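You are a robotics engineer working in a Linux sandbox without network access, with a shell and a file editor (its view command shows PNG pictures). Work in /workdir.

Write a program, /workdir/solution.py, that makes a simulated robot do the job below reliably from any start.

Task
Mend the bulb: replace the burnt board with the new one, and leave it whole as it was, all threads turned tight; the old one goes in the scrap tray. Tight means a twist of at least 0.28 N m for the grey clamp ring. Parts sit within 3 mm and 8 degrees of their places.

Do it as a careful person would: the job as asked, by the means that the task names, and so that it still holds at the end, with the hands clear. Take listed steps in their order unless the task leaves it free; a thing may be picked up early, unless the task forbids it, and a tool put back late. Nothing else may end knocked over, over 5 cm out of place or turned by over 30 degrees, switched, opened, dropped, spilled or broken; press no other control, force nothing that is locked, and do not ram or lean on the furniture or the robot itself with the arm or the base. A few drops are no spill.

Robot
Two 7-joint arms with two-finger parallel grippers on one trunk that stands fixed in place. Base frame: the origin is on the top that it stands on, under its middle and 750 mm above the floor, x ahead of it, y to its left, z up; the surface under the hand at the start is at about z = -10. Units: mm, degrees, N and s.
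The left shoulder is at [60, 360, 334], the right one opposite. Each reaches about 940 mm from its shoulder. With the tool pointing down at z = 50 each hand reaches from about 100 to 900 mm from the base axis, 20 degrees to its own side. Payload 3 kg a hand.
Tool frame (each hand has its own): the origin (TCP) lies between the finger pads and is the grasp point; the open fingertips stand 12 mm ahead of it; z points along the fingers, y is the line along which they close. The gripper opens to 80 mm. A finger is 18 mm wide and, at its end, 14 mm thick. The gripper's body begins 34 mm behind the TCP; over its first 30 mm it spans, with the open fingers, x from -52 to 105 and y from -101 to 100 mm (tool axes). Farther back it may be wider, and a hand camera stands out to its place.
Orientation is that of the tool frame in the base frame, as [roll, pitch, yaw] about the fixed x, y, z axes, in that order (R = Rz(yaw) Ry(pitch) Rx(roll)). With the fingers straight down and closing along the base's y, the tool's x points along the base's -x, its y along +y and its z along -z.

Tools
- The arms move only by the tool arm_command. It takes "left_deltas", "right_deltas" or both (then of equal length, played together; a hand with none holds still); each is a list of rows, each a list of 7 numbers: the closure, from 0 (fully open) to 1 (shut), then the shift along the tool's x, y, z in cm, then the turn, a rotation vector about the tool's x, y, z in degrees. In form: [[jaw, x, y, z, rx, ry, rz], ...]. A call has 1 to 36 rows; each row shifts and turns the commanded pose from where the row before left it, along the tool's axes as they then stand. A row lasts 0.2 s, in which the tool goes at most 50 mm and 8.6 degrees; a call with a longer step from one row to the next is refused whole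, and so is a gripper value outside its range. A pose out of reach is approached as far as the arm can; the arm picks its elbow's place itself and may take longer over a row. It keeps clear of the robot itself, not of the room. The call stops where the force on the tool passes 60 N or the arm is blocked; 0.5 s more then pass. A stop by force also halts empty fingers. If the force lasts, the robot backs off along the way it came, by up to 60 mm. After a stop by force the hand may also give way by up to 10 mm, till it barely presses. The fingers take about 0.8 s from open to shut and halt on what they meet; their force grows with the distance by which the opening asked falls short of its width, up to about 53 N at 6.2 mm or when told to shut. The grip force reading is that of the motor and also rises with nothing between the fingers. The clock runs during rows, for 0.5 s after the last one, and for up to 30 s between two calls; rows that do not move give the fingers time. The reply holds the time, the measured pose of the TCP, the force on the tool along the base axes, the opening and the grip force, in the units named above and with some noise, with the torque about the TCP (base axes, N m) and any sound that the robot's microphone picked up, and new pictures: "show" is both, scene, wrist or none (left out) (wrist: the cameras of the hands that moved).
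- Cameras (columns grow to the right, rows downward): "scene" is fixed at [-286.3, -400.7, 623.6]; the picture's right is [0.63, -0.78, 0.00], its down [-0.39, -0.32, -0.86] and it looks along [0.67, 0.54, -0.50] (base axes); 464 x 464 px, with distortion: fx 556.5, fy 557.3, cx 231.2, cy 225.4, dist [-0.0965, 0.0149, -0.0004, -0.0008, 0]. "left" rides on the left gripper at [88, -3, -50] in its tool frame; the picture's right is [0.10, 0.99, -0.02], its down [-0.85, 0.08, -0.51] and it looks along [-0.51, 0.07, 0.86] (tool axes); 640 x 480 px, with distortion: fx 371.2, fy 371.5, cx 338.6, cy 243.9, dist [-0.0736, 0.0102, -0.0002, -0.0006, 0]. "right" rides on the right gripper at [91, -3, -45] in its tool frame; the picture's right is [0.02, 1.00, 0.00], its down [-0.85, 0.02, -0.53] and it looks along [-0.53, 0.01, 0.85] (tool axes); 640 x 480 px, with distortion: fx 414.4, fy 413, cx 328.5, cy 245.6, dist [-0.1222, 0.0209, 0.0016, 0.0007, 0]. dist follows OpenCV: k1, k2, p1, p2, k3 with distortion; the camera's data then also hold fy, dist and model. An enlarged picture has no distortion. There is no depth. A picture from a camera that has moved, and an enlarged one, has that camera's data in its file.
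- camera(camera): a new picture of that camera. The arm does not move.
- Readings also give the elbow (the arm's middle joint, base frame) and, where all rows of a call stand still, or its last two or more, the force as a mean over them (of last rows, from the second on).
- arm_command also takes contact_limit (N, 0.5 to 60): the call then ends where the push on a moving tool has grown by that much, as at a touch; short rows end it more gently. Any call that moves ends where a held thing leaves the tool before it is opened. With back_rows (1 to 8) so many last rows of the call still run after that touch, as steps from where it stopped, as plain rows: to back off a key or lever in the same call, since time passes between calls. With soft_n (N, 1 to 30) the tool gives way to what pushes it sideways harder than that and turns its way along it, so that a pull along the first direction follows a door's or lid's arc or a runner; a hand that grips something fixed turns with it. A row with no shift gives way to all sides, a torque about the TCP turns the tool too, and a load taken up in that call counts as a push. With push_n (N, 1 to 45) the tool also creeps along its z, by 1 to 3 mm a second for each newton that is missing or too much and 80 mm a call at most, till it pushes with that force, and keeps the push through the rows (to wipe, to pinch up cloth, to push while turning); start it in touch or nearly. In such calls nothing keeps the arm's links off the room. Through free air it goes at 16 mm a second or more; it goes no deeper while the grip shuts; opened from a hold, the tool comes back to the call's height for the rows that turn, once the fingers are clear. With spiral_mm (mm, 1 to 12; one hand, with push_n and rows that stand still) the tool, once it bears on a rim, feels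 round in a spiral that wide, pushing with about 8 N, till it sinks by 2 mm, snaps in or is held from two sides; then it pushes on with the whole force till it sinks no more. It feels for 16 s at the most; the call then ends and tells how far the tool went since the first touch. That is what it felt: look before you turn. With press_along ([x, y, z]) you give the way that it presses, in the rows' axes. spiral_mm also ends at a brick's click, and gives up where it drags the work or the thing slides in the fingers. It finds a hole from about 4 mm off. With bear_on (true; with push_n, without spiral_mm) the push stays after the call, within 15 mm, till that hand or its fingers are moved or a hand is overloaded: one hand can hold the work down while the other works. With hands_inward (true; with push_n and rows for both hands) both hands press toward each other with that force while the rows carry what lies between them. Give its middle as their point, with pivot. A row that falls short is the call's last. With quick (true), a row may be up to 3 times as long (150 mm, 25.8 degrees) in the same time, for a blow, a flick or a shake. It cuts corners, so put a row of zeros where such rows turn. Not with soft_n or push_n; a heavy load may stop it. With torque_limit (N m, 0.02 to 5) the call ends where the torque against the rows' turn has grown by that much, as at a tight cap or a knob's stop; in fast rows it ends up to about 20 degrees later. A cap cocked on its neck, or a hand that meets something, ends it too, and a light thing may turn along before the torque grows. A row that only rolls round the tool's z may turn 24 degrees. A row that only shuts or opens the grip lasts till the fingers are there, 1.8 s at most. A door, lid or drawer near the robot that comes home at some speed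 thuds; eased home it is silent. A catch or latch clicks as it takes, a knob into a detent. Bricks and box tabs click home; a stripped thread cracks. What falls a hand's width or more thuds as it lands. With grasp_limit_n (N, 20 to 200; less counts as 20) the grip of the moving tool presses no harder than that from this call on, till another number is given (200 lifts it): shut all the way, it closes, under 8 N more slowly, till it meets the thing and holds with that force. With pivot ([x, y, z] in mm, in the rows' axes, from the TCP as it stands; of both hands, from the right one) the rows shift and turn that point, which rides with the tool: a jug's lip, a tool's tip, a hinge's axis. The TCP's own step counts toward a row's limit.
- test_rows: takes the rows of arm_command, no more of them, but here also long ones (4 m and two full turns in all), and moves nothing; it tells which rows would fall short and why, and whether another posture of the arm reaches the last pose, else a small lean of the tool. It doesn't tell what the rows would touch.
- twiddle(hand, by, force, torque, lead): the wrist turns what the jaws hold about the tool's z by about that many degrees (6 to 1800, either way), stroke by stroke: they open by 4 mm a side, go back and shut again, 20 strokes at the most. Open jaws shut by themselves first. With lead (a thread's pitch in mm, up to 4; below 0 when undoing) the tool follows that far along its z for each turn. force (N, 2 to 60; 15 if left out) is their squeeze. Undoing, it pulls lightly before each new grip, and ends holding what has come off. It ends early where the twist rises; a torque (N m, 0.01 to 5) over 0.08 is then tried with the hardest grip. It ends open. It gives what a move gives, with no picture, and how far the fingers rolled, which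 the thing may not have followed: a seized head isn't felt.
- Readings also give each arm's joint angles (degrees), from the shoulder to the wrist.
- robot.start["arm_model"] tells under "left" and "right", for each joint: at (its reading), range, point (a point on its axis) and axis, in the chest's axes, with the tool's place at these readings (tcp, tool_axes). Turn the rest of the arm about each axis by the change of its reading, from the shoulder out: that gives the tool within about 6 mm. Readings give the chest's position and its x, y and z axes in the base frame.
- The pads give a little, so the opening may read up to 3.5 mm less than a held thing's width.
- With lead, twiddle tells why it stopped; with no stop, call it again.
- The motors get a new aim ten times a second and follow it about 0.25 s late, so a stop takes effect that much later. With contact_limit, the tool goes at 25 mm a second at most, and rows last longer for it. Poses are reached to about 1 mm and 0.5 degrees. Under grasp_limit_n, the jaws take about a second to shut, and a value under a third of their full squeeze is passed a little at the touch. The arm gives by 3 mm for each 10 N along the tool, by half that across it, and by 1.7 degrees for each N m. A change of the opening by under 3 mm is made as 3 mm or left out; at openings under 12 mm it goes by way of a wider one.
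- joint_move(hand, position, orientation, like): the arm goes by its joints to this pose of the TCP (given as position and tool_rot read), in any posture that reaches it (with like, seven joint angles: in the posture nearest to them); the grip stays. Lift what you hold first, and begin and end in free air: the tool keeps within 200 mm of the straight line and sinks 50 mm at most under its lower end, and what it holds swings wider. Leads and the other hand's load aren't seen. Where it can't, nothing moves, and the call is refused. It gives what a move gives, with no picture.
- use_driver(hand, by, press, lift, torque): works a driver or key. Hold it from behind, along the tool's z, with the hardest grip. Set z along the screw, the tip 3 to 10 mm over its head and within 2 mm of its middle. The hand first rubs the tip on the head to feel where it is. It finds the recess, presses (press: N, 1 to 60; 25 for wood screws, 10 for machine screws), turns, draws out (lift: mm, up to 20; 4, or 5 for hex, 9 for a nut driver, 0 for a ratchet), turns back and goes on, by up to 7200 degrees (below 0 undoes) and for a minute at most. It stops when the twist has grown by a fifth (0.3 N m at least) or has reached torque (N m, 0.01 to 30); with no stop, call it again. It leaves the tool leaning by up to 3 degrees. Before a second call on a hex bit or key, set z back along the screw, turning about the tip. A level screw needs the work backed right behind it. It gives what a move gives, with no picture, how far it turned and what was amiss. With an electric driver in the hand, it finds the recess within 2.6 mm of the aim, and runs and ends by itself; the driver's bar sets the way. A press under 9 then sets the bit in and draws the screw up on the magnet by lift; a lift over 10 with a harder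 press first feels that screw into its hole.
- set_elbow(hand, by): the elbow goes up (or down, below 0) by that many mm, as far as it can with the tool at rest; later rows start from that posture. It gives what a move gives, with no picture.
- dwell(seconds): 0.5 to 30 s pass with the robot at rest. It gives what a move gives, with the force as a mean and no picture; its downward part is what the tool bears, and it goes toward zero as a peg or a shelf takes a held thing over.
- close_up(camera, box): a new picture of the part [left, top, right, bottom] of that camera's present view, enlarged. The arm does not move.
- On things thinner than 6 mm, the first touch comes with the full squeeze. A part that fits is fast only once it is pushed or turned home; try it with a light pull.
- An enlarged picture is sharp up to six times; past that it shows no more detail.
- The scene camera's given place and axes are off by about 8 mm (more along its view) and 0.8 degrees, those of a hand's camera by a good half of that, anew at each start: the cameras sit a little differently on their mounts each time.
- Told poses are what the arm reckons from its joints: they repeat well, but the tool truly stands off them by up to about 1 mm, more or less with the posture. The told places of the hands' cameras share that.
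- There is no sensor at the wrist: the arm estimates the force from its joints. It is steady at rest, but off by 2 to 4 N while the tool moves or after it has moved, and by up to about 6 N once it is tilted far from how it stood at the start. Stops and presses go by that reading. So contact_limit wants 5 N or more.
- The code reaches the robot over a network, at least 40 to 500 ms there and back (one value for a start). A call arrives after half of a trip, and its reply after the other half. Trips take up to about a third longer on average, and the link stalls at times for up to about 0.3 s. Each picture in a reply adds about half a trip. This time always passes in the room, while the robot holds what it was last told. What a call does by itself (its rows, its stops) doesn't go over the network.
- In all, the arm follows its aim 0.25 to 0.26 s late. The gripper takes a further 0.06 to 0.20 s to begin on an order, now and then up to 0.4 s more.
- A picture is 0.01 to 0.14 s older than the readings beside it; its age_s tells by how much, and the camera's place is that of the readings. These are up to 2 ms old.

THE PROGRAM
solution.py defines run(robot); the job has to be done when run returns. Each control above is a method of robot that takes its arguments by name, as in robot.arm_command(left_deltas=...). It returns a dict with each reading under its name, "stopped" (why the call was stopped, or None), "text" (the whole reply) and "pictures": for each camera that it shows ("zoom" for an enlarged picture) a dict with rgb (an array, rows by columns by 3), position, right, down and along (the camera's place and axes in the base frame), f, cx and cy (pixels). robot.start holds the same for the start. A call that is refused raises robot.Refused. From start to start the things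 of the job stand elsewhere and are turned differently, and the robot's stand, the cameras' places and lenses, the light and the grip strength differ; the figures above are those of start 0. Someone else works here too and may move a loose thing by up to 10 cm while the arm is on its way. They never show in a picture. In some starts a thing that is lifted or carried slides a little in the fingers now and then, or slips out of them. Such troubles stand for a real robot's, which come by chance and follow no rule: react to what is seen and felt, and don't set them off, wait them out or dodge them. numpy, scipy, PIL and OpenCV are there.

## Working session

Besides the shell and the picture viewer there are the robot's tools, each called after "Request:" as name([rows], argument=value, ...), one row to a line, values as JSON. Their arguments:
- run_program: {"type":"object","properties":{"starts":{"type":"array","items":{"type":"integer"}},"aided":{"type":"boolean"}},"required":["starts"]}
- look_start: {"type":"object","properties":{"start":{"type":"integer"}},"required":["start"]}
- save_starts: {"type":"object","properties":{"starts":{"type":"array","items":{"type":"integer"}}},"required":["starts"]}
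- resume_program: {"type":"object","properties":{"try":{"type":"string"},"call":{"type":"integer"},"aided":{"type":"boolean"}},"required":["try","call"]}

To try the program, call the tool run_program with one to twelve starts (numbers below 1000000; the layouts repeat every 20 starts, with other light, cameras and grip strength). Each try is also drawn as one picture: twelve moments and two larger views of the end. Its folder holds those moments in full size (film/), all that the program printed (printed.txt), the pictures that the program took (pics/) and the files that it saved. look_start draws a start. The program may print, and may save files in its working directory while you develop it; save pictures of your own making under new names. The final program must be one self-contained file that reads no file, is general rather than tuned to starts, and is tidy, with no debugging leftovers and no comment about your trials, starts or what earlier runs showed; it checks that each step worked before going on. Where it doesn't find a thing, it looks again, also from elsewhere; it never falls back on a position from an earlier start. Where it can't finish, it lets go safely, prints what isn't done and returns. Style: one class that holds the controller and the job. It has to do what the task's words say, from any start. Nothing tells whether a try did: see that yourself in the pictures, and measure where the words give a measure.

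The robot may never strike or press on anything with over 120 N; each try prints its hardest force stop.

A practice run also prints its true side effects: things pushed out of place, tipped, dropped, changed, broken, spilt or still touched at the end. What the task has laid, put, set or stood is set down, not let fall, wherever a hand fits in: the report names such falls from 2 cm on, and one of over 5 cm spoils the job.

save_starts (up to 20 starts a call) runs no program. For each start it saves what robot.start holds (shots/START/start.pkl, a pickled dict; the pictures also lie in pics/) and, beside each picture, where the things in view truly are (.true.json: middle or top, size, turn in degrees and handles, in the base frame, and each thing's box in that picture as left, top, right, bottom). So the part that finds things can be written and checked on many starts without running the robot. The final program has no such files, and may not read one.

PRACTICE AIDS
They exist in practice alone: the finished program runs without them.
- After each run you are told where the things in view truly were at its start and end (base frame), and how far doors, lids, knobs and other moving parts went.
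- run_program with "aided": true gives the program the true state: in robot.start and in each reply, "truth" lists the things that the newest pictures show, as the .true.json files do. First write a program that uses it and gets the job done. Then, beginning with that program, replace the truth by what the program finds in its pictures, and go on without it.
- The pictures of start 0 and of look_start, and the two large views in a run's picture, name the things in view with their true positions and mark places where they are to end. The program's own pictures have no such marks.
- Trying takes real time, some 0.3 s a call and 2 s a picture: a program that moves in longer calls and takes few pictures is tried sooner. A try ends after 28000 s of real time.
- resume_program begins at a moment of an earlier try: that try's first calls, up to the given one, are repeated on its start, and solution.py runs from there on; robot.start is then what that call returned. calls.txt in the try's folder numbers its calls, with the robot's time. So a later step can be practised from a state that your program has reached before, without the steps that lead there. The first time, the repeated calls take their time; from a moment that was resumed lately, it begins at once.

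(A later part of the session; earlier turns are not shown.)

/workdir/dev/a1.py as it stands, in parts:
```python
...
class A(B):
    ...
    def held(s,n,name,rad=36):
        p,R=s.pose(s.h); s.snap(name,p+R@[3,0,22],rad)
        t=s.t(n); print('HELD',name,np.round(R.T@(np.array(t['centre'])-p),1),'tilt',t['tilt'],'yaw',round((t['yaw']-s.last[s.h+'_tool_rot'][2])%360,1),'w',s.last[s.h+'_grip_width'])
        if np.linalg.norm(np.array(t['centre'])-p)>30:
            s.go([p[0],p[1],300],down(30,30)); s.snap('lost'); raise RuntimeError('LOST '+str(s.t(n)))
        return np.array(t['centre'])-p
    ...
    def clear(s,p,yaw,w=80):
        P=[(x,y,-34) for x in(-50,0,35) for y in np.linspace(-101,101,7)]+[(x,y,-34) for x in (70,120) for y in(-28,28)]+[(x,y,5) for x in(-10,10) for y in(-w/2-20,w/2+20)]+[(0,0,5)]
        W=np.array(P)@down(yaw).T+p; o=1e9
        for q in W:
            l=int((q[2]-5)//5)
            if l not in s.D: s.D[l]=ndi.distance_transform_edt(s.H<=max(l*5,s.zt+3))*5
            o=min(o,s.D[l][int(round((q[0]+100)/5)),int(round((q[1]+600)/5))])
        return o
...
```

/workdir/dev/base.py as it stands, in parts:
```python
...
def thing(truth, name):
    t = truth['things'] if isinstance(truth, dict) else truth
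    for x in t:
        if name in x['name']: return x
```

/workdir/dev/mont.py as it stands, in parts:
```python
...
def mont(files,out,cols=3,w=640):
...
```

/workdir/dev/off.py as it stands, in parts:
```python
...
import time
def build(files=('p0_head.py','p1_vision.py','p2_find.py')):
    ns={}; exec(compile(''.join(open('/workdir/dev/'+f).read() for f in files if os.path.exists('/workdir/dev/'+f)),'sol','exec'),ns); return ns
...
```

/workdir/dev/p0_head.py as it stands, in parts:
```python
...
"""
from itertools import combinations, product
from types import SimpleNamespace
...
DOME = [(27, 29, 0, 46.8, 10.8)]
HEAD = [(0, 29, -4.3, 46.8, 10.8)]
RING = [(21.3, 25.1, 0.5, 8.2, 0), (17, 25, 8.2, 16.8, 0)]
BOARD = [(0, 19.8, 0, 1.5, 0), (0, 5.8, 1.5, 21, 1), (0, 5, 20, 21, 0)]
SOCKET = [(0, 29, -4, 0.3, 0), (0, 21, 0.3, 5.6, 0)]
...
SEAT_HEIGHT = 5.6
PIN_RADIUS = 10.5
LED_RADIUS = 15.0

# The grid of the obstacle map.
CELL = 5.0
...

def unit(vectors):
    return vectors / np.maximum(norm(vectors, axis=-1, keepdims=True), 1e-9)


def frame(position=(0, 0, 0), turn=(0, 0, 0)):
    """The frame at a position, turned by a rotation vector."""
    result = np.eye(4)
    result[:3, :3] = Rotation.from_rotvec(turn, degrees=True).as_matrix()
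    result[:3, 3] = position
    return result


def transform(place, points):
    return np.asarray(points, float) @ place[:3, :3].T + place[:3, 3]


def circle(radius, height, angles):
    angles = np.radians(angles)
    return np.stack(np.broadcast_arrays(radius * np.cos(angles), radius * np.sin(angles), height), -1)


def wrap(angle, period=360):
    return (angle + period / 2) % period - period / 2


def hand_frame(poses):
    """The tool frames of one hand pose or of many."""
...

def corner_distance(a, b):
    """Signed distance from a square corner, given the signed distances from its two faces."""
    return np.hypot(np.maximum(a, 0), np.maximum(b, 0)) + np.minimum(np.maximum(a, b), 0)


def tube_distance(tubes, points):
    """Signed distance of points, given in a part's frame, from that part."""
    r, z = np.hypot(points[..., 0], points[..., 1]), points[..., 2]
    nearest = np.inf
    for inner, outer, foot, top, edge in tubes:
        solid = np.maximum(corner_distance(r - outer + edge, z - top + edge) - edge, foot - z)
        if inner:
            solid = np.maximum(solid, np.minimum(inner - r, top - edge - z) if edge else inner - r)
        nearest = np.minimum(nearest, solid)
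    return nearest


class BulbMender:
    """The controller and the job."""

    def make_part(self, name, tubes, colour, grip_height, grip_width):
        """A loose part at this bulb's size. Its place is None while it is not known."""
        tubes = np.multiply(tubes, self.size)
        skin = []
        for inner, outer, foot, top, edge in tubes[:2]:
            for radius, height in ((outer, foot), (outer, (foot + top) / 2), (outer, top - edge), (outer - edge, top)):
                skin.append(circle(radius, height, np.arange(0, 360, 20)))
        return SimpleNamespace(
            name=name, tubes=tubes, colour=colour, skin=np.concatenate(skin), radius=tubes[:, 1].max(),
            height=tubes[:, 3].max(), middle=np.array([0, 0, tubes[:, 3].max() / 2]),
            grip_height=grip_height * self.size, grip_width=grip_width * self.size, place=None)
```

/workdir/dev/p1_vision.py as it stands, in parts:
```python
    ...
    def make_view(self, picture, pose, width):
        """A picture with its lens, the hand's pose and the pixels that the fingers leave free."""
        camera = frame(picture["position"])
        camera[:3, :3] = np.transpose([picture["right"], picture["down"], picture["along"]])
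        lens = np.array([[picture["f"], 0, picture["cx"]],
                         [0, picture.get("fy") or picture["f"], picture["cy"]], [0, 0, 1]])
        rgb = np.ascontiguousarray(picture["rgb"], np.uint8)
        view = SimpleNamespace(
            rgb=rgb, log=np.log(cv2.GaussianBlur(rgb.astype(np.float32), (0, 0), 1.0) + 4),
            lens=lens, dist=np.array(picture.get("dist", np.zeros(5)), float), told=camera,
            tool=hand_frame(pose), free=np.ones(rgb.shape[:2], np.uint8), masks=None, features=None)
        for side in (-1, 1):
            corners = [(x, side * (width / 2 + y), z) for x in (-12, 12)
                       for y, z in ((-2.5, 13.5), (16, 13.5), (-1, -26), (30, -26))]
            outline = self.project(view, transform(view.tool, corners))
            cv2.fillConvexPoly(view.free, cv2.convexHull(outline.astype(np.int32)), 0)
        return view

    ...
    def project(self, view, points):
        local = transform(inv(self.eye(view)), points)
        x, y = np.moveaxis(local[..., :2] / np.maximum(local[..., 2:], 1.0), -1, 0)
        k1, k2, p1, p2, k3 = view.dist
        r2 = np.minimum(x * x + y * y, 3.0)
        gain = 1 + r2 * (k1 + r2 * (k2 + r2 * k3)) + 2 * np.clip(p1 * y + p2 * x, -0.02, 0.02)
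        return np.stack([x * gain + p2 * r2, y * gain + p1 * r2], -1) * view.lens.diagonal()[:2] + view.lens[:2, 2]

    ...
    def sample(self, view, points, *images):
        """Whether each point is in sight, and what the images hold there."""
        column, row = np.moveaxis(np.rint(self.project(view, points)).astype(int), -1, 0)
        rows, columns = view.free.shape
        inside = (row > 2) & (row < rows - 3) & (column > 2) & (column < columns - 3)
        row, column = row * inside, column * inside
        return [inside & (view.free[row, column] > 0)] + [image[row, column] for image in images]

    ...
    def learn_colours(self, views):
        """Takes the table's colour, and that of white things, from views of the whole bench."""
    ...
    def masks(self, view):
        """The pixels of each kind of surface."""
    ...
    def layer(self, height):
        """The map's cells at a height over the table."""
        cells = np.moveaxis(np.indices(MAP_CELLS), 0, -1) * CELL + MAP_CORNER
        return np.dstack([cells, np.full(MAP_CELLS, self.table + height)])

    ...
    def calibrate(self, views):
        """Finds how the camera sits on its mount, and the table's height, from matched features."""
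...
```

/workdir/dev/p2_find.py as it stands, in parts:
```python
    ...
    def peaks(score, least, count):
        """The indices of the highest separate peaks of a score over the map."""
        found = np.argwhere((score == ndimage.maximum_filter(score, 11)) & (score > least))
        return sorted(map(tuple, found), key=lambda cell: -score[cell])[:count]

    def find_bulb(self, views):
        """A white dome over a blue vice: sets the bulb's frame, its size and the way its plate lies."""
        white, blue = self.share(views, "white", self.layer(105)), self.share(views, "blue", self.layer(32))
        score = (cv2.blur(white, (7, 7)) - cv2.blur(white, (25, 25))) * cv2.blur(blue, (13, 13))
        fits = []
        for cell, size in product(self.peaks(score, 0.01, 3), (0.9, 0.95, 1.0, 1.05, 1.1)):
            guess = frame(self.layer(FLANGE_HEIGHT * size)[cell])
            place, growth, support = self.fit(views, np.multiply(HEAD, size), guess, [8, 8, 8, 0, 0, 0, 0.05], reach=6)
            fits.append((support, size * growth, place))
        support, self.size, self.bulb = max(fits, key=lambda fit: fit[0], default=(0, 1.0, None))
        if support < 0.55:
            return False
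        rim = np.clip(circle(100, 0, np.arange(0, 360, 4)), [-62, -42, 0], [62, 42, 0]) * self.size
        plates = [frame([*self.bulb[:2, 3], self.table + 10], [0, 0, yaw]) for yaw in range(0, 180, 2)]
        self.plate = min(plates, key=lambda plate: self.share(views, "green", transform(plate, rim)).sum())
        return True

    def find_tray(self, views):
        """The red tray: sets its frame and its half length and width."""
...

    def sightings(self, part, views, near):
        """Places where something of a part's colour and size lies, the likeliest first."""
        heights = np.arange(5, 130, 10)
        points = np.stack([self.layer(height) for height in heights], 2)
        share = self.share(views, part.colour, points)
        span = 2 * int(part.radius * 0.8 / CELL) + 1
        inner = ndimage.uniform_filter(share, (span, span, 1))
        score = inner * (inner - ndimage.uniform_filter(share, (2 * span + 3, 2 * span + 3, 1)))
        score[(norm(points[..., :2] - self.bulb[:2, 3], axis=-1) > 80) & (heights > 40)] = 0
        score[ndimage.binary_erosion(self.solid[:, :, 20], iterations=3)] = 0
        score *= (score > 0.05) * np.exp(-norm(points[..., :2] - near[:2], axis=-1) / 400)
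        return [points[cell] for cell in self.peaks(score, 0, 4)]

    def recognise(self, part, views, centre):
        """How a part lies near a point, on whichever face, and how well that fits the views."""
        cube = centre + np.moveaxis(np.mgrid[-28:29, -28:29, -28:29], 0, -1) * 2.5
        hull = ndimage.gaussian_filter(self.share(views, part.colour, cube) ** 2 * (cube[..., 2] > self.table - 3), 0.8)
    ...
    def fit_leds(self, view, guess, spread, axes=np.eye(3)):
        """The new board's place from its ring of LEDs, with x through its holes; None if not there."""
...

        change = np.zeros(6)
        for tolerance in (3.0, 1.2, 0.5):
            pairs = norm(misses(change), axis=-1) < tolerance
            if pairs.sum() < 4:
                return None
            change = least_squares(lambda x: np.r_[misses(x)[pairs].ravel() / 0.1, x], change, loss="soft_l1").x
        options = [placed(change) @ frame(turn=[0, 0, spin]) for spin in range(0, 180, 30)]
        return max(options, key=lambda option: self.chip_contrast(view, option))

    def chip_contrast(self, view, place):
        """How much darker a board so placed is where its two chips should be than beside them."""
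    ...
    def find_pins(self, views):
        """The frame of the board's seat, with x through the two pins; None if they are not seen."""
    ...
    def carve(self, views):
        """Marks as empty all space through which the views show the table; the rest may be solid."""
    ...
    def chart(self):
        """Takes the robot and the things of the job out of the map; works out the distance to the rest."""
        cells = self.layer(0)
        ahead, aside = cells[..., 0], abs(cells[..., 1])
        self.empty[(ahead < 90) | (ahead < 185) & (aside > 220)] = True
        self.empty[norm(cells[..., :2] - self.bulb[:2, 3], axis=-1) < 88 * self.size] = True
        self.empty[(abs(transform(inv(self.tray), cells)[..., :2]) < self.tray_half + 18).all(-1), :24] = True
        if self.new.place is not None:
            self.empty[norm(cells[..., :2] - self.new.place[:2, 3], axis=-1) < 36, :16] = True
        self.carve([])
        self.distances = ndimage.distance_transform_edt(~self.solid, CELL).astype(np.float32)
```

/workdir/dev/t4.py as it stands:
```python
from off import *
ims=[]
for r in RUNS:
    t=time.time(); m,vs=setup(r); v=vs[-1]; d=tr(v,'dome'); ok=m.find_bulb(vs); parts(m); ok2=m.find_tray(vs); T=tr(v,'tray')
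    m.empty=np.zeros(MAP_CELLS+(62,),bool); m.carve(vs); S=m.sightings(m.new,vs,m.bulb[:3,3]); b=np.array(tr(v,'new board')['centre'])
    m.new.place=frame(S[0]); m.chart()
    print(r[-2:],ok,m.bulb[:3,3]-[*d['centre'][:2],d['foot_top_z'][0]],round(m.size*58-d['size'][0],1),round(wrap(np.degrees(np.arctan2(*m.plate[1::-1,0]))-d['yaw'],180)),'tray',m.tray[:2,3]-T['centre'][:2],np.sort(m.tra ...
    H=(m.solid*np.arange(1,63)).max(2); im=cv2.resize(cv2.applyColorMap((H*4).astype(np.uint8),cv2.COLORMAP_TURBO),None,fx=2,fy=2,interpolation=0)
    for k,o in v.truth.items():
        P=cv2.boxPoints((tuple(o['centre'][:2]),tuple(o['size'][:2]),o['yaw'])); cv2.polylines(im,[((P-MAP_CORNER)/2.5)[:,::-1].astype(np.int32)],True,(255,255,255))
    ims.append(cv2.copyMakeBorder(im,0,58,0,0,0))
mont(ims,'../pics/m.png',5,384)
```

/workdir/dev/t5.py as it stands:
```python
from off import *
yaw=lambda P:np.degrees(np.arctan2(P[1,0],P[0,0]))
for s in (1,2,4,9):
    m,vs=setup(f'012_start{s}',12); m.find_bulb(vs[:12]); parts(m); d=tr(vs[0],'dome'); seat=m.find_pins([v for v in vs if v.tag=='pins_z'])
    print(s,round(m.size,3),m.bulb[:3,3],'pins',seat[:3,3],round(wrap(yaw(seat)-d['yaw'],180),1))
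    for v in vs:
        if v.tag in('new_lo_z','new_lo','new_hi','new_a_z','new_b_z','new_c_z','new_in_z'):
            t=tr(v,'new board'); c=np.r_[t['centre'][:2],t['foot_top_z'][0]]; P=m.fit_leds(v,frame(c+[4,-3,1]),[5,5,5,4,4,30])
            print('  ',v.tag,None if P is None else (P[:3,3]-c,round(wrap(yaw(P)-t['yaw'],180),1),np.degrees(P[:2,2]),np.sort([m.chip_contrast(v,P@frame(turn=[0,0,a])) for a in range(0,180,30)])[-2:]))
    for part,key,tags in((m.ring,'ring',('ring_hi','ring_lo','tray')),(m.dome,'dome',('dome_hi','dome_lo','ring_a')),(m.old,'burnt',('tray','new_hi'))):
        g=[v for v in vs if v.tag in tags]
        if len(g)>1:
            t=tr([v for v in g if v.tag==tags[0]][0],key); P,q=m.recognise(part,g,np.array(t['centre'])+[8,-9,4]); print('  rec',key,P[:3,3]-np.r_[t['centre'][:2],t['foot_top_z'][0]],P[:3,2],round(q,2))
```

View /workdir/pics/m.png

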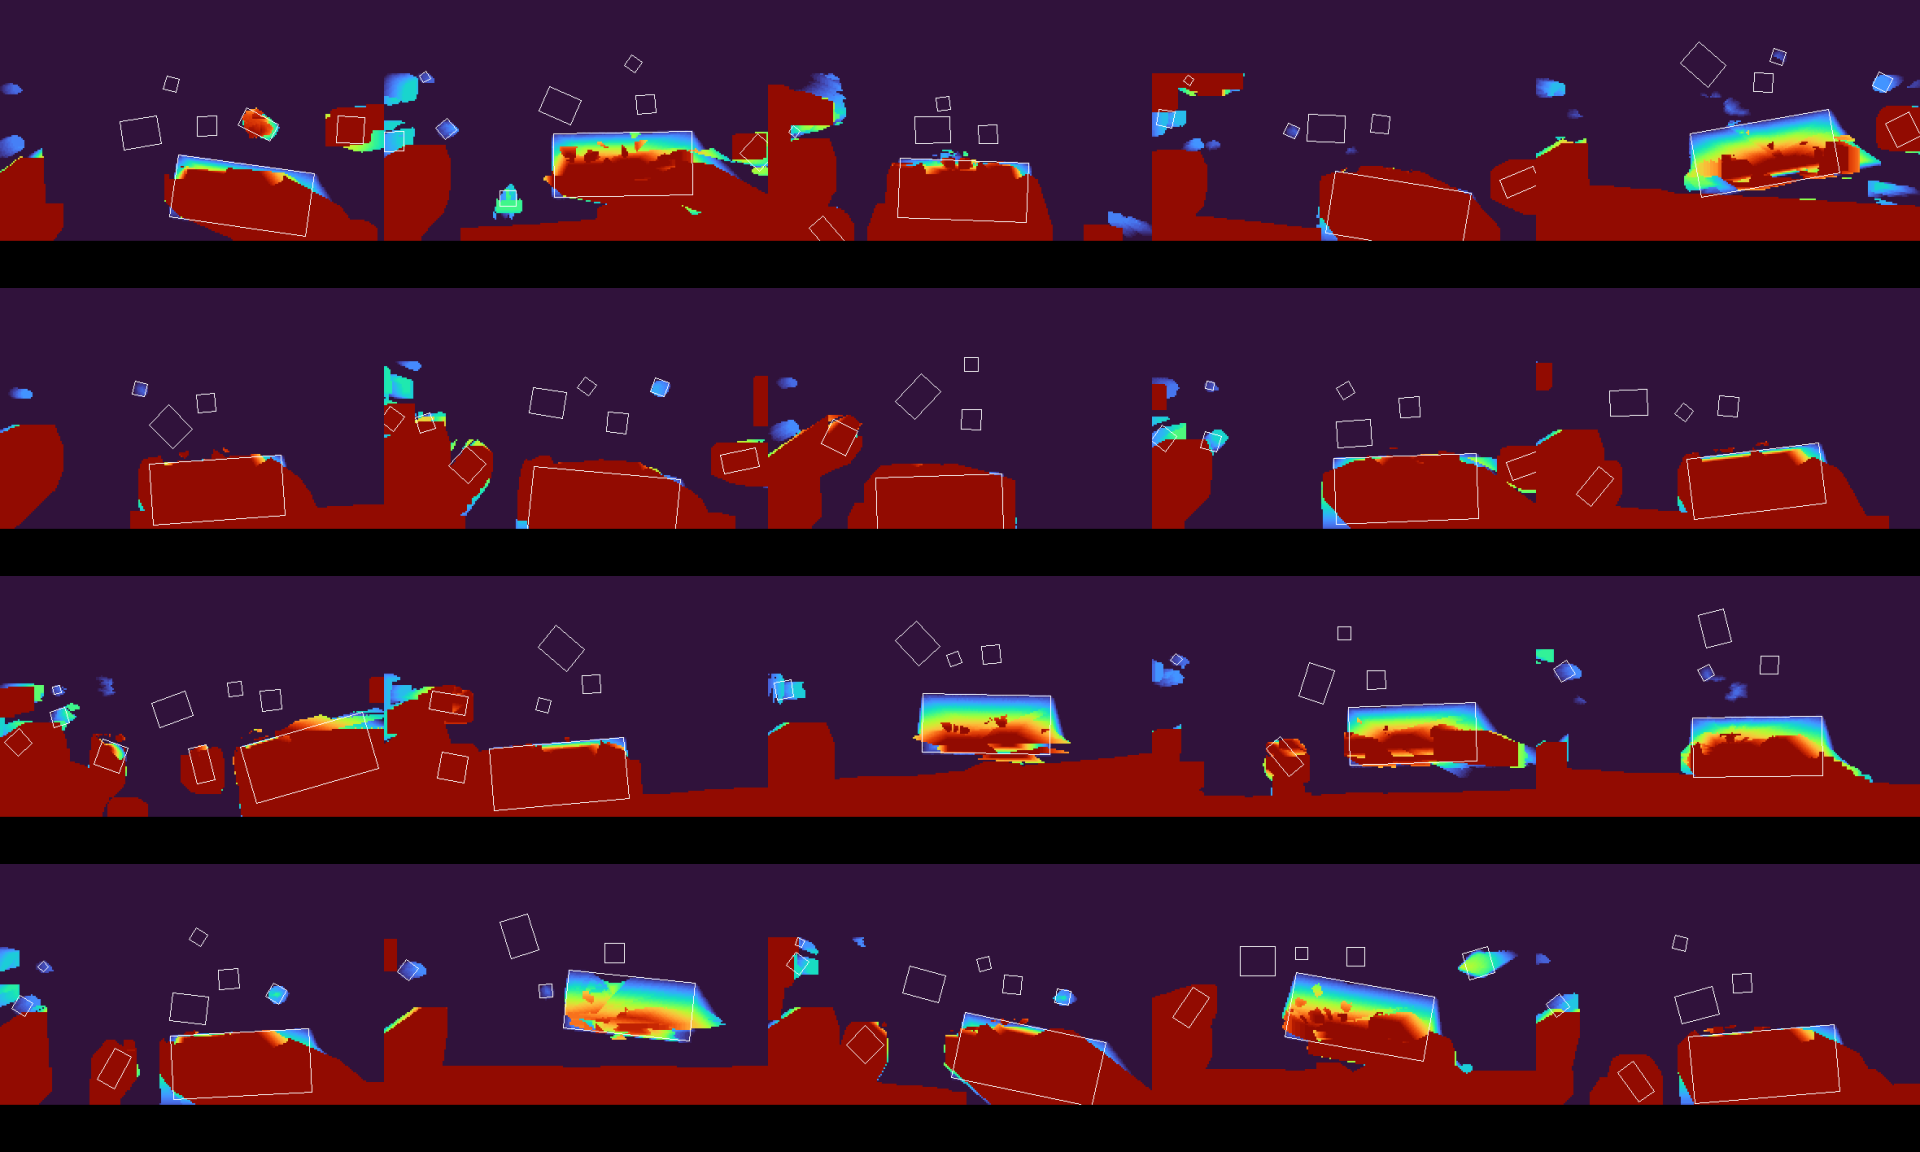

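```bash
cd /workdir/dev; cat > ed.py <<'E'
class Ed:
    def __init__(s,f): s.f='/workdir/dev/'+f; s.s=open(s.f).read()
    def __enter__(s): return s
    def __exit__(s,t,*a):
        if t is None: open(s.f,'w').write(s.s)
    def rep(s,a,b):
        assert s.s.count(a)==1,(s.s.count(a),a); s.s=s.s.replace(a,b)
    def between(s,a,b,new):
        i=s.s.index(a); j=s.s.index(b,i); s.s=s.s[:i]+new+s.s[j:]
    def method(s,name,new):
        import re
        i=s.s.index(f'    def {name}('); m=re.search(r'\n(    def |    @|    # ---|\ndef )',s.s[i+5:]); j=i+5+m.start()+1 if m else len(s.s)
        s.s=s.s[:i]+(new.strip('\n')+'\n\n' if new else '')+s.s[j:]
E
python3 - <<'E'
from ed import Ed
with Ed('p0_head.py') as e: e.rep('LED_RADIUS = 15.0','LED_RADIUS = 14.8')
with Ed('p1_vision.py') as e:
    e.between("            corners = [(x, side","            outline =",'''            corners = [(face * x, side * (width / 2 + y), z) for face in (-1, 1)
                       for x, y, z in ((10, -1, 12.5), (10, 15, 12.5), (12, -2.5, 0), (13, -1, -26), (13, 30, -26))]
''')
with Ed('p2_find.py') as e:
    e.method('sightings','''
    def sightings(self, part, views, near):
        """Places where something of a part's colour and size lies, the likeliest first."""
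        heights = np.arange(5, 200, 10)
        points = np.stack([self.layer(height) for height in heights], 2)
        share = self.share(views, part.colour, points)
        span, rise = 2 * int(part.radius * 0.8 / CELL) + 1, int(part.radius / 5) + 1
        inner = ndimage.uniform_filter(share, (span, span, 1))
        around = ndimage.uniform_filter(share, (2 * span + 3, 2 * span + 3, 1))
        score = inner * (inner - np.maximum(around, np.roll(inner, -rise, 2)))
        aside = norm(points[..., :2] - self.bulb[:2, 3], axis=-1)
        score[(heights > np.where(aside < 60, 130, 45)) | (aside < 35) & (heights < 75)] = 0
        score[ndimage.binary_erosion(self.solid[:, :, 16], iterations=3)] = 0
        score *= (score > 0.05) * np.exp(-norm(points[..., :2] - near[:2], axis=-1) / 600)
        return [points[cell] for cell in self.peaks(score, 0, 4)]
''')
    e.method('chip_contrast','''
    def chip_match(self, view, place):
        """How well a board so placed has its black chips and its holes where the view shows them."""
        x, y = np.mgrid[-13:13.1:0.5, -13:13.1:0.5].reshape(2, -1)
        chips, holes = (abs(x) < 2.7) & (abs(abs(y) - 10) < 1.7), np.hypot(abs(x) - PIN_RADIUS, y) < 1.8
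        points = np.c_[x, y, 1.5 + chips] * self.size
        eye = transform(inv(place), self.eye(view)[:3, 3])
        sight = points[:, None] + unit(eye - points)[:, None] * np.arange(40)[:, None]
        visible, level = self.sample(view, transform(place, points), view.log[..., 0])
        visible &= tube_distance(self.new.tubes[1:], sight).min(1) > 0.6
        if not visible.any():
            return 0.0
        dark = np.clip((np.percentile(level[visible], 70) - level - 0.5) * 3, -1, 1)
        return dark[visible & chips].sum() + np.maximum(dark[visible & holes], 0).sum()
''')
    e.rep("key=lambda option: self.chip_contrast(view, option))","key=lambda option: self.chip_match(view, option) + 8 * abs(option[:3, 0] @ guess[:3, 0]))")
    e.rep('''        self.carve([])
''','''        self.carve([])
        # A rod too thin to be seen may stand up from the top of a thing.
        tops = self.solid.sum(2)
        tops *= (tops == ndimage.maximum_filter(tops, 11)) & (tops >= 11)
        self.solid |= np.arange(self.solid.shape[2]) < 2 * ndimage.maximum_filter(tops, 5)[..., None]
''')
E
sed -i 's/chip_contrast/chip_match/; s/frame(c+\[4,-3,1\])/frame(c+[4,-3,1],[0,0,t["yaw"]+90])/' t5.py
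cat >> t5.py <<'E'
    for tag,col in (('tray','burnt'),('ring','grey'),('new_hi','new')):
        v=[v for v in vs if v.tag==tag][0]; im=v.rgb[:,:,::-1].copy(); im[m.masks(v)[col]]|=np.array([192,0,192],np.uint8); ims=globals().setdefault('ims',[]); ims.append(im)
mont(ims,'../pics/n.png',6,320)
E
(python3 t4.py > /tmp/t4.txt) & python3 t5.py | sed 's/np.float64//g; s/array//g; s/  */ /g; s/, dtype=float32//' | grep _z; wait; grep -o "board \[[0-9]*, [0-9]*" /tmp/t4.txt | tr '\n' ' '
```

```text
 new_lo_z (([ 0.42, -0.19, 1.5 ]), (0.4), ([ 0.02, -0.1 ]), ([ 41.23, 148.57]))
 new_lo_z None
 new_lo_z (([-0.04, -0.66, -0.22]), (-0.6), ([-0.13, 0.09]), ([ 51.71, 172.49]))
 new_a_z (([ 0.33, -0.2 , -0.09]), (-0.5), ([0.09, 0.01]), ([-9.51, 96.56]))
 new_b_z (([ 0.27, -0.48, -0.03]), (-0.1), ([ 0.13, -0.28]), ([-29.2, 77. ]))
 new_c_z (([ 0.29, 0.04, -0.12]), (-0.1), ([ 0.23, -0.07]), ([-19.62, 81. ]))
 new_in_z (([ 0.42, -0.13, -0.46]), (-0.4), ([-0.1 , 0.05]), ([ 7.39, 130.82]))
 new_lo_z (([-0.83, 0.48, 1.72]), (0.4), ([-0.04, 0.02]), ([ 45.86, 145.4 ]))
 new_lo_z (([-0.03, -0.79, 1.01]), (0.0), ([-0.06, -0.09]), ([ 49.95, 190.16]))
 new_a_z (([ 0.32, -0.86, 0.91]), (0.1), ([-0.52, 0.54]), ([ 3.99, 58.49]))
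 new_b_z (([-0.38, -0.29, 0.29]), (0.3), ([0.36, 0.62]), ([-7.99, 35. ]))
 new_c_z (([0.03, 0.28, 0.7 ]), (0.3), ([0.47, 0.81]), ([-5.29, 23.99]))
 new_in_z (([ 0.23, -0.42, 0.89]), (0.4), ([ 0.03, -0.09]), ([ 17.37, 163.36]))
board [6, 176 board [6, 162 board [6, 189 board [5, 289 board [6, 126 board [6, 241 board [6, 192 board [5, 188 board [5, 231 board [7, 188 board [6, 165 board [5, 203 board [5, 164 board [7, 184 board [5, 234 board [7, 205 board [6, 432 board [5, 146 board [5, 203 board [6, 225 
```

View /workdir/pics/n.png

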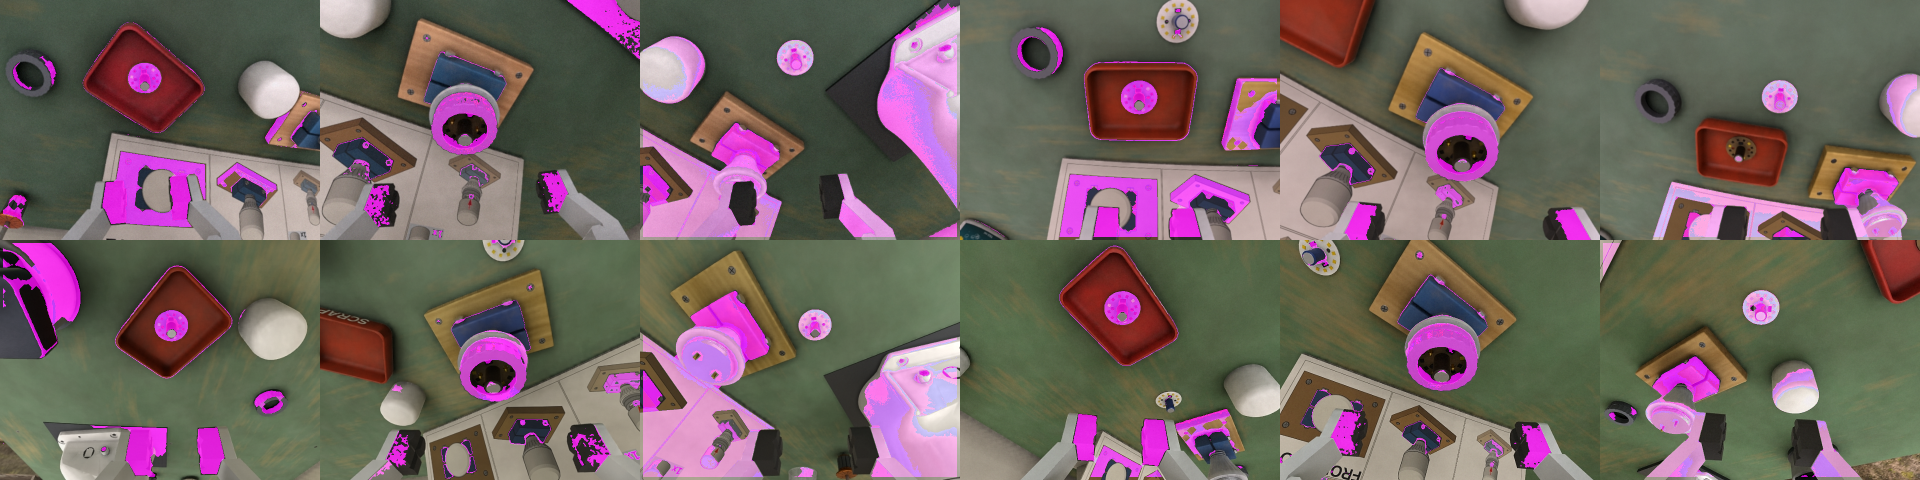

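```bash
cd /workdir/dev; python3 - <<'E'
from ed import Ed
with Ed('p0_head.py') as e:
    e.between("# The grid of","def unit(",'''THREAD_PITCH = 1.5
TIGHT_TORQUE = 0.28

# The grid of the obstacle map.
CELL = 5.0
MAP_CORNER = np.array([-40.0, -560.0])
MAP_CELLS = (148, 236)
MAP_LAYERS = 62

# Right-hand poses above everything on the bench, from which all of it is seen; and out of the way.
SURVEY = np.array([
    (350, -230, 350, 0, 34, 0), (250, -60, 340, -20, 10, 0), (340, 30, 350, 0, 34, 0),
    (250, 150, 340, 10, 10, 0), (310, 220, 350, 10, 32, 0), (400, 250, 340, 70, 10, 0),
    (410, 220, 340, 140, 5, 0), (390, 190, 340, 205, 0, 0), (410, 20, 340, 180, 5, 0),
    (410, -170, 340, 140, 0, 0), (330, -140, 340, 80, 0, 0)])
REST = np.array([300, -520, 620, 0, 0, 0])
MIRROR = {"right": np.ones(6), "left": np.array([1, -1, 1, -1, 1, -1])}
SHOULDER = np.array([60, -360, 334])
UP = np.array([0, 0, 1, 0, 0, 0])
YAW = np.array([0, 0, 0, 1, 0, 0])
YAWS = np.arange(-240, 241, 10)

# The gripper's body, its camera and the last link as spheres in the tool frame: x, y, z, radius.
HAND = np.array(
    [(x, y, -42, 8) for x in (-9, 9) for y in np.linspace(-94, 94, 11)]
    + [(0, y, z, 20) for y in (-82, -50, 50, 82) for z in (-62, -87)]
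    + [(x, y, z, 4) for x, z in ((-48, -52), (-48, -86), (79, -54), (108, -54), (108, -86)) for y in (-9, 9)]
    + [(-38, 0, -68, 14), (94, 0, -70, 18), (58, 0, -90, 15), (0, -58, -130, 22)]
    + [(0, 0, z, 46) for z in (-135, -175, -215, -260)])
LEAST_CLEARANCE = 7


''')
    e.rep("LED_RADIUS = 14.8\n\n","LED_RADIUS = 14.8\n")
    e.rep("def corner_distance(",'''def slant(place):
    """How far a part's axis is from upright."""
    return np.degrees(np.arccos(np.clip(place[2, 2], -1, 1)))


def heading(vector):
    return np.degrees(np.arctan2(vector[..., 1], vector[..., 0]))


def along(waypoints, step, turn):
    """Hand poses through the waypoints, at most a step and a turn apart."""
    poses = [waypoints[0]]
    for start, end in zip(waypoints, waypoints[1:]):
        change = end - start
        count = int(np.ceil(max(norm(change[:3]) / step, abs(change[3:]).sum() / turn) - 1e-6))
        poses += [start + change * (i + 1) / count for i in range(count)]
    return np.array(poses, float)


def corner_distance(''')
    e.rep("def tube_distance(",'''def block_distance(half_sides, top, points):
    """Signed distance of points, given in its frame, from a block that stands on the table."""
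    outline = corner_distance(*np.moveaxis(abs(points[..., :2]) - half_sides, -1, 0))
    return corner_distance(outline, points[..., 2] - top)


def tube_distance(''')
    e.rep('''    def make_part(''','''    def __init__(self, robot):
        self.robot, self.reply = robot, robot.start
        self.hand, self.aim, self.opening = "right", np.zeros(6), 80.0
        self.mount, self.camera = np.eye(4), None
        self.white = self.table_tone = None
        self.table, self.size = 0.0, 1.0
        self.bulb = self.plate = self.seat = self.tray = self.tray_half = None
        self.empty = np.zeros(MAP_CELLS + (MAP_LAYERS,), bool)
        self.solid = self.distances = None
        self.dome = self.ring = self.old = self.new = None
        self.held = self.in_hand = self.held_width = None
        self.snapped = True

    def make_part(''')
    e.rep("grip_width=grip_width * self.size, place=None)","grip_width=grip_width * self.size,\n            place=None, last_seen=self.bulb[:3, 3])")
E
cat > p3_move.py <<'E'
    def room(self, points, ignore=None):
        """How far points are from the robot's own stands and from everything on the table."""
        cells = np.moveaxis((points - [*MAP_CORNER, self.table + CELL]) / CELL, -1, 0)
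        over = np.maximum(cells[2] - MAP_LAYERS + 1, 0) * CELL
        gaps = [np.hypot(ndimage.map_coordinates(self.distances, cells, order=1, mode="nearest"), over) - 8,
                585 - points[..., 0], tube_distance([(0, 62, -20, 150, 0), (0, 45, 0, 900, 0)], points)]
        for mirror in MIRROR.values():
            stand = points - SHOULDER * mirror[:3] * [1, 1, 0]
            gaps += [tube_distance([(0, 85, -20, 420, 0)], stand), block_distance([100, 112], 2, stand)]
        fixture, tray = transform(inv(self.plate), points), transform(inv(self.tray), points)
        gaps += [block_distance(np.multiply([66, 46], self.size), 15, fixture),
                 block_distance(np.multiply([37, 31], self.size), 42, fixture),
                 tube_distance(np.multiply([(0, 20, -45, 0, 0), (0, 29, -15, 0, 0), SOCKET[1]], self.size),
                               points - self.bulb[:3, 3]),
                 np.maximum(block_distance(self.tray_half, 26, tray),
                            np.minimum(-block_distance(self.tray_half - 5, 999, tray), tray[..., 2] - 4))]
        gaps += [tube_distance(part.tubes, transform(inv(part.place), points))
                 for part in (self.dome, self.ring, self.old, self.new) if part.place is not None and part is not ignore]
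        return np.min(gaps, 0)

    # ------------------------------------------------------------------ planning

    def wrists(self, tools):
        """Where the wrist stands from the shoulder, in the arm's usual posture."""
        axis = tools[:, :3, 2]
        flange = tools[:, :3, 3] - 207 * axis - SHOULDER * MIRROR[self.hand][:3]
        return flange - 88 * unit(flange - axis * (flange * axis).sum(1, keepdims=True))

    def slack(self, poses):
        """How far hand poses are from the ends of the arm's reach and of the wrist's turn."""
        wrists = self.wrists(hand_frame(poses))
        turn = (poses[:, 3] - heading(wrists)) * MIRROR[self.hand][3]
        folded = np.hypot(norm(wrists[:, :2], axis=1), np.maximum(wrists[:, 2], 0))
        return np.min([folded - 218, 680 - norm(wrists, axis=1), turn + 90, 160 - turn], 0)

    def clearance(self, poses, opening, ignore=None):
        """How freely the arm, the hand and what it holds stand at these poses."""
        tools, half = hand_frame(poses), opening / 2
        fingers = [(x, side * (half + y), z, radius) for side in (-1, 1) for x, y, z, radius in (
            (-6, 4, 8, 4), (6, 4, 8, 4), (-6, 11, 8, 4), (6, 11, 8, 4), (0, 10, -6, 11), (0, 15, -23, 13))]
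        load = []
        if self.held is not None and self.held is not ignore:
            load = [(*point, 2) for point in transform(self.in_hand, self.held.skin[::2])]
        spheres = np.array(fingers + load + list(HAND))
        wrists = self.wrists(tools)
        span = norm(wrists, axis=1, keepdims=True)
        foot = np.clip((span ** 2 + 327 ** 2 - 393 ** 2) / (2 * span), -326, 326)
        elbows = unit(wrists) * foot + unit([0, 0, 1] - wrists * wrists[:, 2:] / span ** 2) * np.sqrt(327 ** 2 - foot ** 2)
        forearm = wrists[:, None] + (elbows - wrists)[:, None] * np.linspace(0, 0.6, 4)[:, None]
        points = np.concatenate([np.einsum("nij,pj->npi", tools[:, :3, :3], spheres[:, :3]) + tools[:, None, :3, 3],
                                 forearm + SHOULDER * MIRROR[self.hand][:3]], 1)
        radii = np.r_[spheres[:, 3], [85] * 4]
        gaps = np.minimum(self.room(points, ignore) - radii, 2 * (points[..., 2] - radii - self.table))
        gaps[:, :len(fingers)] *= 3
        return gaps.min(1)

    def merits(self, poses, opening, ignore=None, lift=0):
        """How good poses are that are come down to from a lift above; minus infinity if they won't do."""
        both = np.concatenate([poses, poses + lift * UP])
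        merit = np.full(len(both), -np.inf)
        slack = self.slack(both)
        if (slack > 0).any():
            gaps = self.clearance(both[slack > 0], opening, ignore)
            merit[slack > 0] = np.where(gaps > LEAST_CLEARANCE, np.minimum(gaps, 28), -np.inf)
        return (merit + 0.3 * np.minimum(slack, 30)).reshape(2, -1).min(0)

    def allowed(self, waypoints):
        """Whether the robot says that the hand can go through these poses."""
        rows = self.rows(along([self.aim, *waypoints], 200, 40))
        return "fall short" not in self.robot.test_rows(**{f"{self.hand}_deltas": rows})["text"]

    def routes(self, goal):
        """Free ways to a pose, the lowest and straightest first."""
        start, width = self.aim, self.width()
        sideways = np.r_[unit(np.cross(goal[:3] - start[:3] + [0, 0.1, 0], [0, 0, 1])), 0, 0, 0]
        leaving, arriving = np.minimum(self.clearance(np.array([start, goal]), width) - 1.5, 15)
        crossing = max(min(leaving, arriving), LEAST_CLEARANCE - 1.5)
        least_slack = min(self.slack(np.array([start, goal])).min(), 0) - 3
        for rise, detour in sorted(product(range(0, 330, 20), (0, -60, 60, -130, 130)),
                                   key=lambda option: 2 * option[0] + abs(option[1])):
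            across = np.array([start, (start + goal) / 2 + detour * sideways, goal])
            across[:, 2] = max(start[2], goal[2]) + rise
            legs = [along(leg, 8, 4) for leg in ([start, across[0]], across, [across[2], goal])]
            if all(self.slack(leg).min() > least_slack and self.clearance(leg, width).min() > need
                   for leg, need in zip(legs, (min(leaving, 3), crossing, min(arriving, LEAST_CLEARANCE)))):
                yield [*across, goal]

    def approach(self, poses, merits, lift=0):
        """Brings the hand to a lift above the best of the poses that it can get to; gives that pose."""
        merits = np.array(merits, float)
        for _ in range(25):
            if not np.isfinite(merits).any():
                break
            pose = poses[merits.argmax()]
            merits[merits.argmax()] = -np.inf
            for _, route in zip(range(2), self.routes(pose + lift * UP)):
                if self.allowed([*route, pose]):
                    self.drive(*route, step=30 if self.held else 40)
                    self.aim = self.aim + 0.4 * (self.measured() - self.aim)
                    return pose.copy()
            merits -= 8 * np.exp(-norm(poses - pose, axis=1) / 30)
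        raise RuntimeError("the hand finds no free way")

    def travel(self, pose):
        self.approach(np.array([pose], float), [0])

    # ------------------------------------------------------------------ the arm

    def read(self, name):
        return np.array(self.reply[f"{self.hand}_{name}"], float)

    def width(self):
        return float(self.read("grip_width"))

    def measured(self):
        roll, pitch, yaw = self.read("tool_rot")
        return np.r_[self.read("position"), self.aim[3:] + wrap([yaw - 180, -pitch, roll - 180] - self.aim[3:])]

    def rows(self, poses):
        """The rows that lead through these poses, and one at rest."""
        tools = hand_frame([*poses, poses[-1]])
        steps = inv(tools[:-1]) @ tools[1:]
        turns = Rotation.from_matrix(steps[:, :3, :3]).as_rotvec(degrees=True)
        return np.c_[np.full(len(steps), 1 - self.opening / 80), steps[:, :3, 3] / 10, turns].tolist()

    def drive(self, *waypoints, step=40, turn=8, **limits):
        """Moves the hand through the waypoints; tells whether a limit ended the move early."""
        poses = along([self.aim, *waypoints], step, turn)
        for first in range(0, max(len(poses) - 1, 1), 35):
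            stretch = poses[first:first + 36]
            self.reply = self.robot.arm_command(**{f"{self.hand}_deltas": self.rows(stretch)}, **limits)
            self.listen()
            stopped, short = self.reply["stopped"], "out of reach" in self.reply["text"]
            self.aim = self.measured() if stopped or short else stretch[-1]
            self.check_grip()
            if short or stopped and "asked" not in stopped:
                raise RuntimeError(f"the arm did not get there: {stopped or 'out of reach'}")
            if stopped:
                if "contact_limit" in limits:
                    line = along(stretch, 0.1, turn)
                    self.aim = line[norm(line - self.aim, axis=1).argmin()]
                return True
        return False

    def listen(self):
        """Notes whether the dome's catch was last heard to take or to let go."""
        for word in re.findall(r"pop|snap", self.reply["text"].partition("heard")[2]):
            self.snapped = word == "snap"

    def check_grip(self):
        if self.held is not None and self.width() < 0.7 * self.held_width:
            part, self.held = self.held, None
            part.last_seen = self.aim[:3]
            raise RuntimeError(f"the {part.name} slipped out of the fingers")

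    def set_jaws(self, opening, force=200):
        self.opening = min(opening, 80.0)
        self.drive(grasp_limit_n=force)

    def feel_down(self, pose, force=7, step=4):
        """Goes slowly to a pose; tells whether the hand touched something on the way."""
        return self.drive(pose, step=step, contact_limit=force)

    def take_over(self, hand):
        """Goes on with this hand, lifted above everything on the bench."""
        self.hand, self.aim = hand, np.zeros(6)
        self.aim = self.measured()
        self.drive(self.aim + max(400 - self.aim[2], 0) * UP)

    # ------------------------------------------------------------------ looking

    def look(self):
        """A view from the hand's camera; what the hand holds is left out of it."""
        view = self.make_view(self.robot.camera(camera=self.hand)["pictures"][self.hand], self.measured(), self.width())
        self.camera = SimpleNamespace(on_tool=inv(view.tool) @ view.told, lens=view.lens, shape=view.free.shape)
        if self.held is not None:
            outline = self.project(view, transform(view.tool @ self.in_hand, 1.15 * self.held.skin))
            cv2.fillConvexPoly(view.free, cv2.convexHull(outline.astype(np.int32)), 0)
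        return view

    def look_closely(self, point, radius):
        """An enlarged view of what lies within a radius of a point."""
        local = transform(inv(hand_frame(self.measured()) @ self.camera.on_tool @ self.mount), point)
        whole = np.array(self.camera.shape[::-1])
        half = whole * np.clip(radius * self.camera.lens[0, 0] / local[2] / whole[1], 0.09, 0.5)
        middle = np.clip((self.camera.lens @ local)[:2] / local[2], half, whole - half)
        reply = self.robot.close_up(camera=self.hand, box=[int(edge) for edge in (*middle - half, *middle + half)])
        return self.make_view(reply["pictures"]["zoom"], self.measured(), self.width())

    def look_around(self, point, distance, count, radius=None):
        """Views of a point from several sides; enlarged ones if a radius is given."""
        options = np.array(list(product(YAWS[::2], (-15, 0, 15, 30), (1, 1.25, 1.6, 2.1))))
        poses = np.zeros((len(options), 6))
        poses[:, 3:5] = options[:, :2]
        cameras = hand_frame(poses) @ self.camera.on_tool
        sights = cameras[:, :3, :3] @ unit(np.array([0, -0.08, 1]))
        poses[:, :3] = point - cameras[:, :3, 3] - sights * distance * options[:, 2:]
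        lines = point - sights[:, None] * np.linspace(45, distance * options[:, 2:], 25, axis=1)
        merits = (self.merits(poses, self.width()) - 25 * options[:, 2] - 0.1 * abs(options[:, 1])
                  + 1.5 * np.clip(self.room(lines).min(1), -20, 15))
        views, apart = [], np.full(len(poses), 50.0)
        for _ in range(count):
            self.approach(poses, merits + apart - 0.04 * norm(poses - self.aim, axis=1))
            views.append(self.look() if radius is None else self.look_closely(point, radius))
            cosines = np.clip(sights @ unit(point - views[-1].told[:3, 3]), -1, 1)
            apart = np.minimum(apart, np.degrees(np.arccos(cosines)))
        return views

    def sweep(self, poses):
        """Views of the whole bench from high above it."""
        views = []
        for pose in poses * MIRROR[self.hand]:
            if self.allowed([pose]):
                self.drive(pose)
                views.append(self.look())
        return views

E
cat > p4_job.py <<'E'
    def find(self, part):
        """Looks for a part around where it was last seen, then all over the bench."""
        for wide in (False, True):
            if wide:
                self.travel(SURVEY[0] * MIRROR[self.hand])
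            near = np.r_[part.last_seen[:2], self.table + 30]
            views = self.sweep(SURVEY) if wide else self.look_around(near, 270, 3)
            spots = self.sightings(part, views, near)
            if norm(near[:2] - self.bulb[:2, 3]) < 45:
                spots.insert(1, self.bulb[:3, 3] + [0, 0, 20])
            for spot in spots[:4 if wide else 2]:
                place, quality = self.recognise(part, self.look_around(spot, 165, 3), spot)
                if quality > 0.6:
                    part.place, part.last_seen = place, place[:3, 3]
                    return
        raise RuntimeError(f"the {part.name} is not to be seen")

    def locate(self, part):
        """A part's place, looked for if it is not known."""
        if part.place is None:
            self.find(part)
        return part.place

    def confirm(self, part):
        """Looks whether a part is still in its place, and sets that more exactly."""
        view = self.look_closely(transform(part.place, part.middle), 1.25 * part.radius + 14)
        place = None
        if part is self.new and slant(part.place) < 30:
            place = self.fit_leds(view, part.place, [8, 8, 2, 3, 3, 30])
        else:
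            fits = [self.fit([view], part.tubes, part.place, [4, 4, 0.7, 1, 1, 1, 0], reach=reach) for reach in (1.5, 4)]
            fitted, _, support = max(fits, key=lambda fit: fit[2])
            if support > 0.65:
                place = fitted
        part.place, part.last_seen = place, part.place[:3, 3]
        return place is not None

    def inspect_held(self):
        """Measures how the held part sits in the fingers, as it may have slid."""
        part, tool = self.held, hand_frame(self.measured())
        guess = tool @ self.in_hand
        view = self.look_closely(guess[:3, 3], part.radius + 10)
        if part is self.new and self.width() < part.radius:
            place = self.fit_leds(view, guess, [4, 2, 4, 1, 6, 30], tool[:3, :3])
        else:
            starts = [tool @ frame([x, 0, z], [0, pitch, 0]) @ self.in_hand
                      for x, z, pitch in product((0, -4, 4), (0, 4), (0, -7, 7))]
            fits = [self.fit([view], part.tubes, start, [3, 1, 3, 0.3, 3, 3, 0], tool[:3, :3], 2.5) for start in starts]
            place, _, support = max(fits, key=lambda fit: fit[2] + 0.06 * (fit is fits[0]))
            place = place if support > 0.6 else None
        if place is not None:
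            self.in_hand = inv(tool) @ place
        return place is not None

    # ------------------------------------------------------------------ handling parts

    def off_axis(self, part):
        return norm(transform(self.locate(part), part.middle)[:2] - self.bulb[:2, 3])

    def on_bulb(self, part, height, tolerance):
        """Whether a part stands level on the bulb's axis, its foot about a height over the flange."""
        return (self.off_axis(part) < max(tolerance, 2.2) and slant(part.place) < 3 + tolerance
                and abs(part.place[2, 3] - self.bulb[2, 3] - height * self.size) < tolerance)

    def grasps(self, part):
        """Hand poses that grip a part across its axis, what each costs, and the part's width there.

        The cost grows with the slant that the part would still have when set down again.
        """
        upright = slant(part.place) < 40
        if upright:
            point, width = [0, 0, part.grip_height], part.grip_width
        else:
            point, width = part.middle * (part.grip_width > part.radius), 2 * part.radius
        axis, skin = part.place[:3, 2], transform(part.place, part.skin)
        yaws = YAWS if abs(axis[2]) > 0.985 else heading(axis) + np.arange(-360, 361, 180)
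        poses = np.array([(*transform(part.place, point), yaw, tilt, 0) for yaw in yaws for tilt in range(-30, 61, 5)])
        back = -hand_frame(poses)[:, :3, 2]
        poses[:, :3] += back * np.maximum(((skin - poses[0, :3]) @ back.T).max(0) - 30, 0)[:, None]
        tips = 12 * back[:, 2] + 10 * norm(back[:, :2], axis=1)
        poses[:, 2] = np.maximum(poses[:, 2], max(skin[:, 2].min(), self.table) + tips + 3)
        leaning = np.degrees(np.arctan2(circle(1, 0, poses[:, 3]) @ axis, axis[2]))
        level = wrap(poses[:, 4] - leaning)
        return poses, 1.5 * abs(level - np.clip(level, -30, 50)) + (0.6 if upright else 0.1) * abs(level), width

    def pick_up(self, part, extra_cost=None):
        """Grips a part wherever it lies and lifts it."""
        for _ in range(4):
            before = transform(self.locate(part), part.middle)
            poses, costs, width = self.grasps(part)
            opening, lift = min(width + 22, 80), 20 + 0.5 * part.height
            if extra_cost is not None:
                costs = costs + extra_cost(poses)
            self.set_jaws(opening)
            pose = self.approach(poses, self.merits(poses, opening, part, lift) - costs, lift)
            if self.confirm(part):
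                shift = transform(part.place, part.middle) - before
                if norm(shift) < 6:
                    pose[:3] += shift
                    self.close_on(part, pose, width)
                    return self.lift_off(part)
        raise RuntimeError(f"the {part.name} does not stay where it was seen")

    def close_on(self, part, pose, width):
        """Lowers the open fingers around a part and shuts them."""
        self.drive(pose + (self.aim[2] - pose[2]) * UP)
        touched = self.feel_down(pose, 9, 5) and self.aim[2] > pose[2] + 3
        if not touched:
            self.set_jaws(0, 200 if part is self.ring or width < part.radius else 35)
        if touched or not 0.8 * width - 1 < self.width() < width + 5:
            part.place = None
            raise RuntimeError(f"the fingers did not get hold of the {part.name}")

    def lift_off(self, part):
        """Draws the gripped part up off whatever it sits on."""
        self.in_hand = inv(hand_frame(self.measured())) @ part.place
        self.in_hand[1, 3] = 0
        self.held, self.held_width, part.place = part, self.width(), None
        self.drive(self.aim + 16 * UP, step=2)
        self.drive(self.aim + 26 * UP, step=9)

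    def placings(self, points, yaws, tilts):
        """Hand poses that set the held part down with its foot over these points."""
        poses = np.array([(*point, yaw, tilt, 0) for point, yaw, tilt in product(points, yaws, tilts)], float)
        parts = hand_frame(poses * [0, 0, 0, 1, 1, 1]) @ self.in_hand
        poses[:, :3] -= parts[:, :3, 3]
        poses[:, 2] -= (parts[:, 2, :3] @ self.held.skin.T).min(1)
        return poses

    def level_tilt(self):
        """The hand's tilt at which the held part is upright."""
        return np.degrees(np.arctan2(self.in_hand[0, 2], -self.in_hand[2, 2]))

    def lower(self, pose):
        """Lowers the held part until it rests on something; gives how far above the pose that is."""
        self.drive(pose + (self.aim[2] - pose[2]) * UP)
        self.feel_down(pose + 12 * UP, 9, 5)
        if not self.feel_down(pose - 10 * UP, 6, 1.5):
            raise RuntimeError(f"nothing takes the weight of the {self.held.name}")
        return self.aim[2] - pose[2]

    def release(self):
        """Opens the fingers and draws them up clear of the part."""
        part, self.held = self.held, None
        part.place = hand_frame(self.measured()) @ self.in_hand
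        if slant(part.place) < 50:
            foot = transform(part.place, part.skin)[:, 2].min()
            part.place = frame([*part.place[:2, 3], foot], [0, 0, heading(part.place[:3, 0])])
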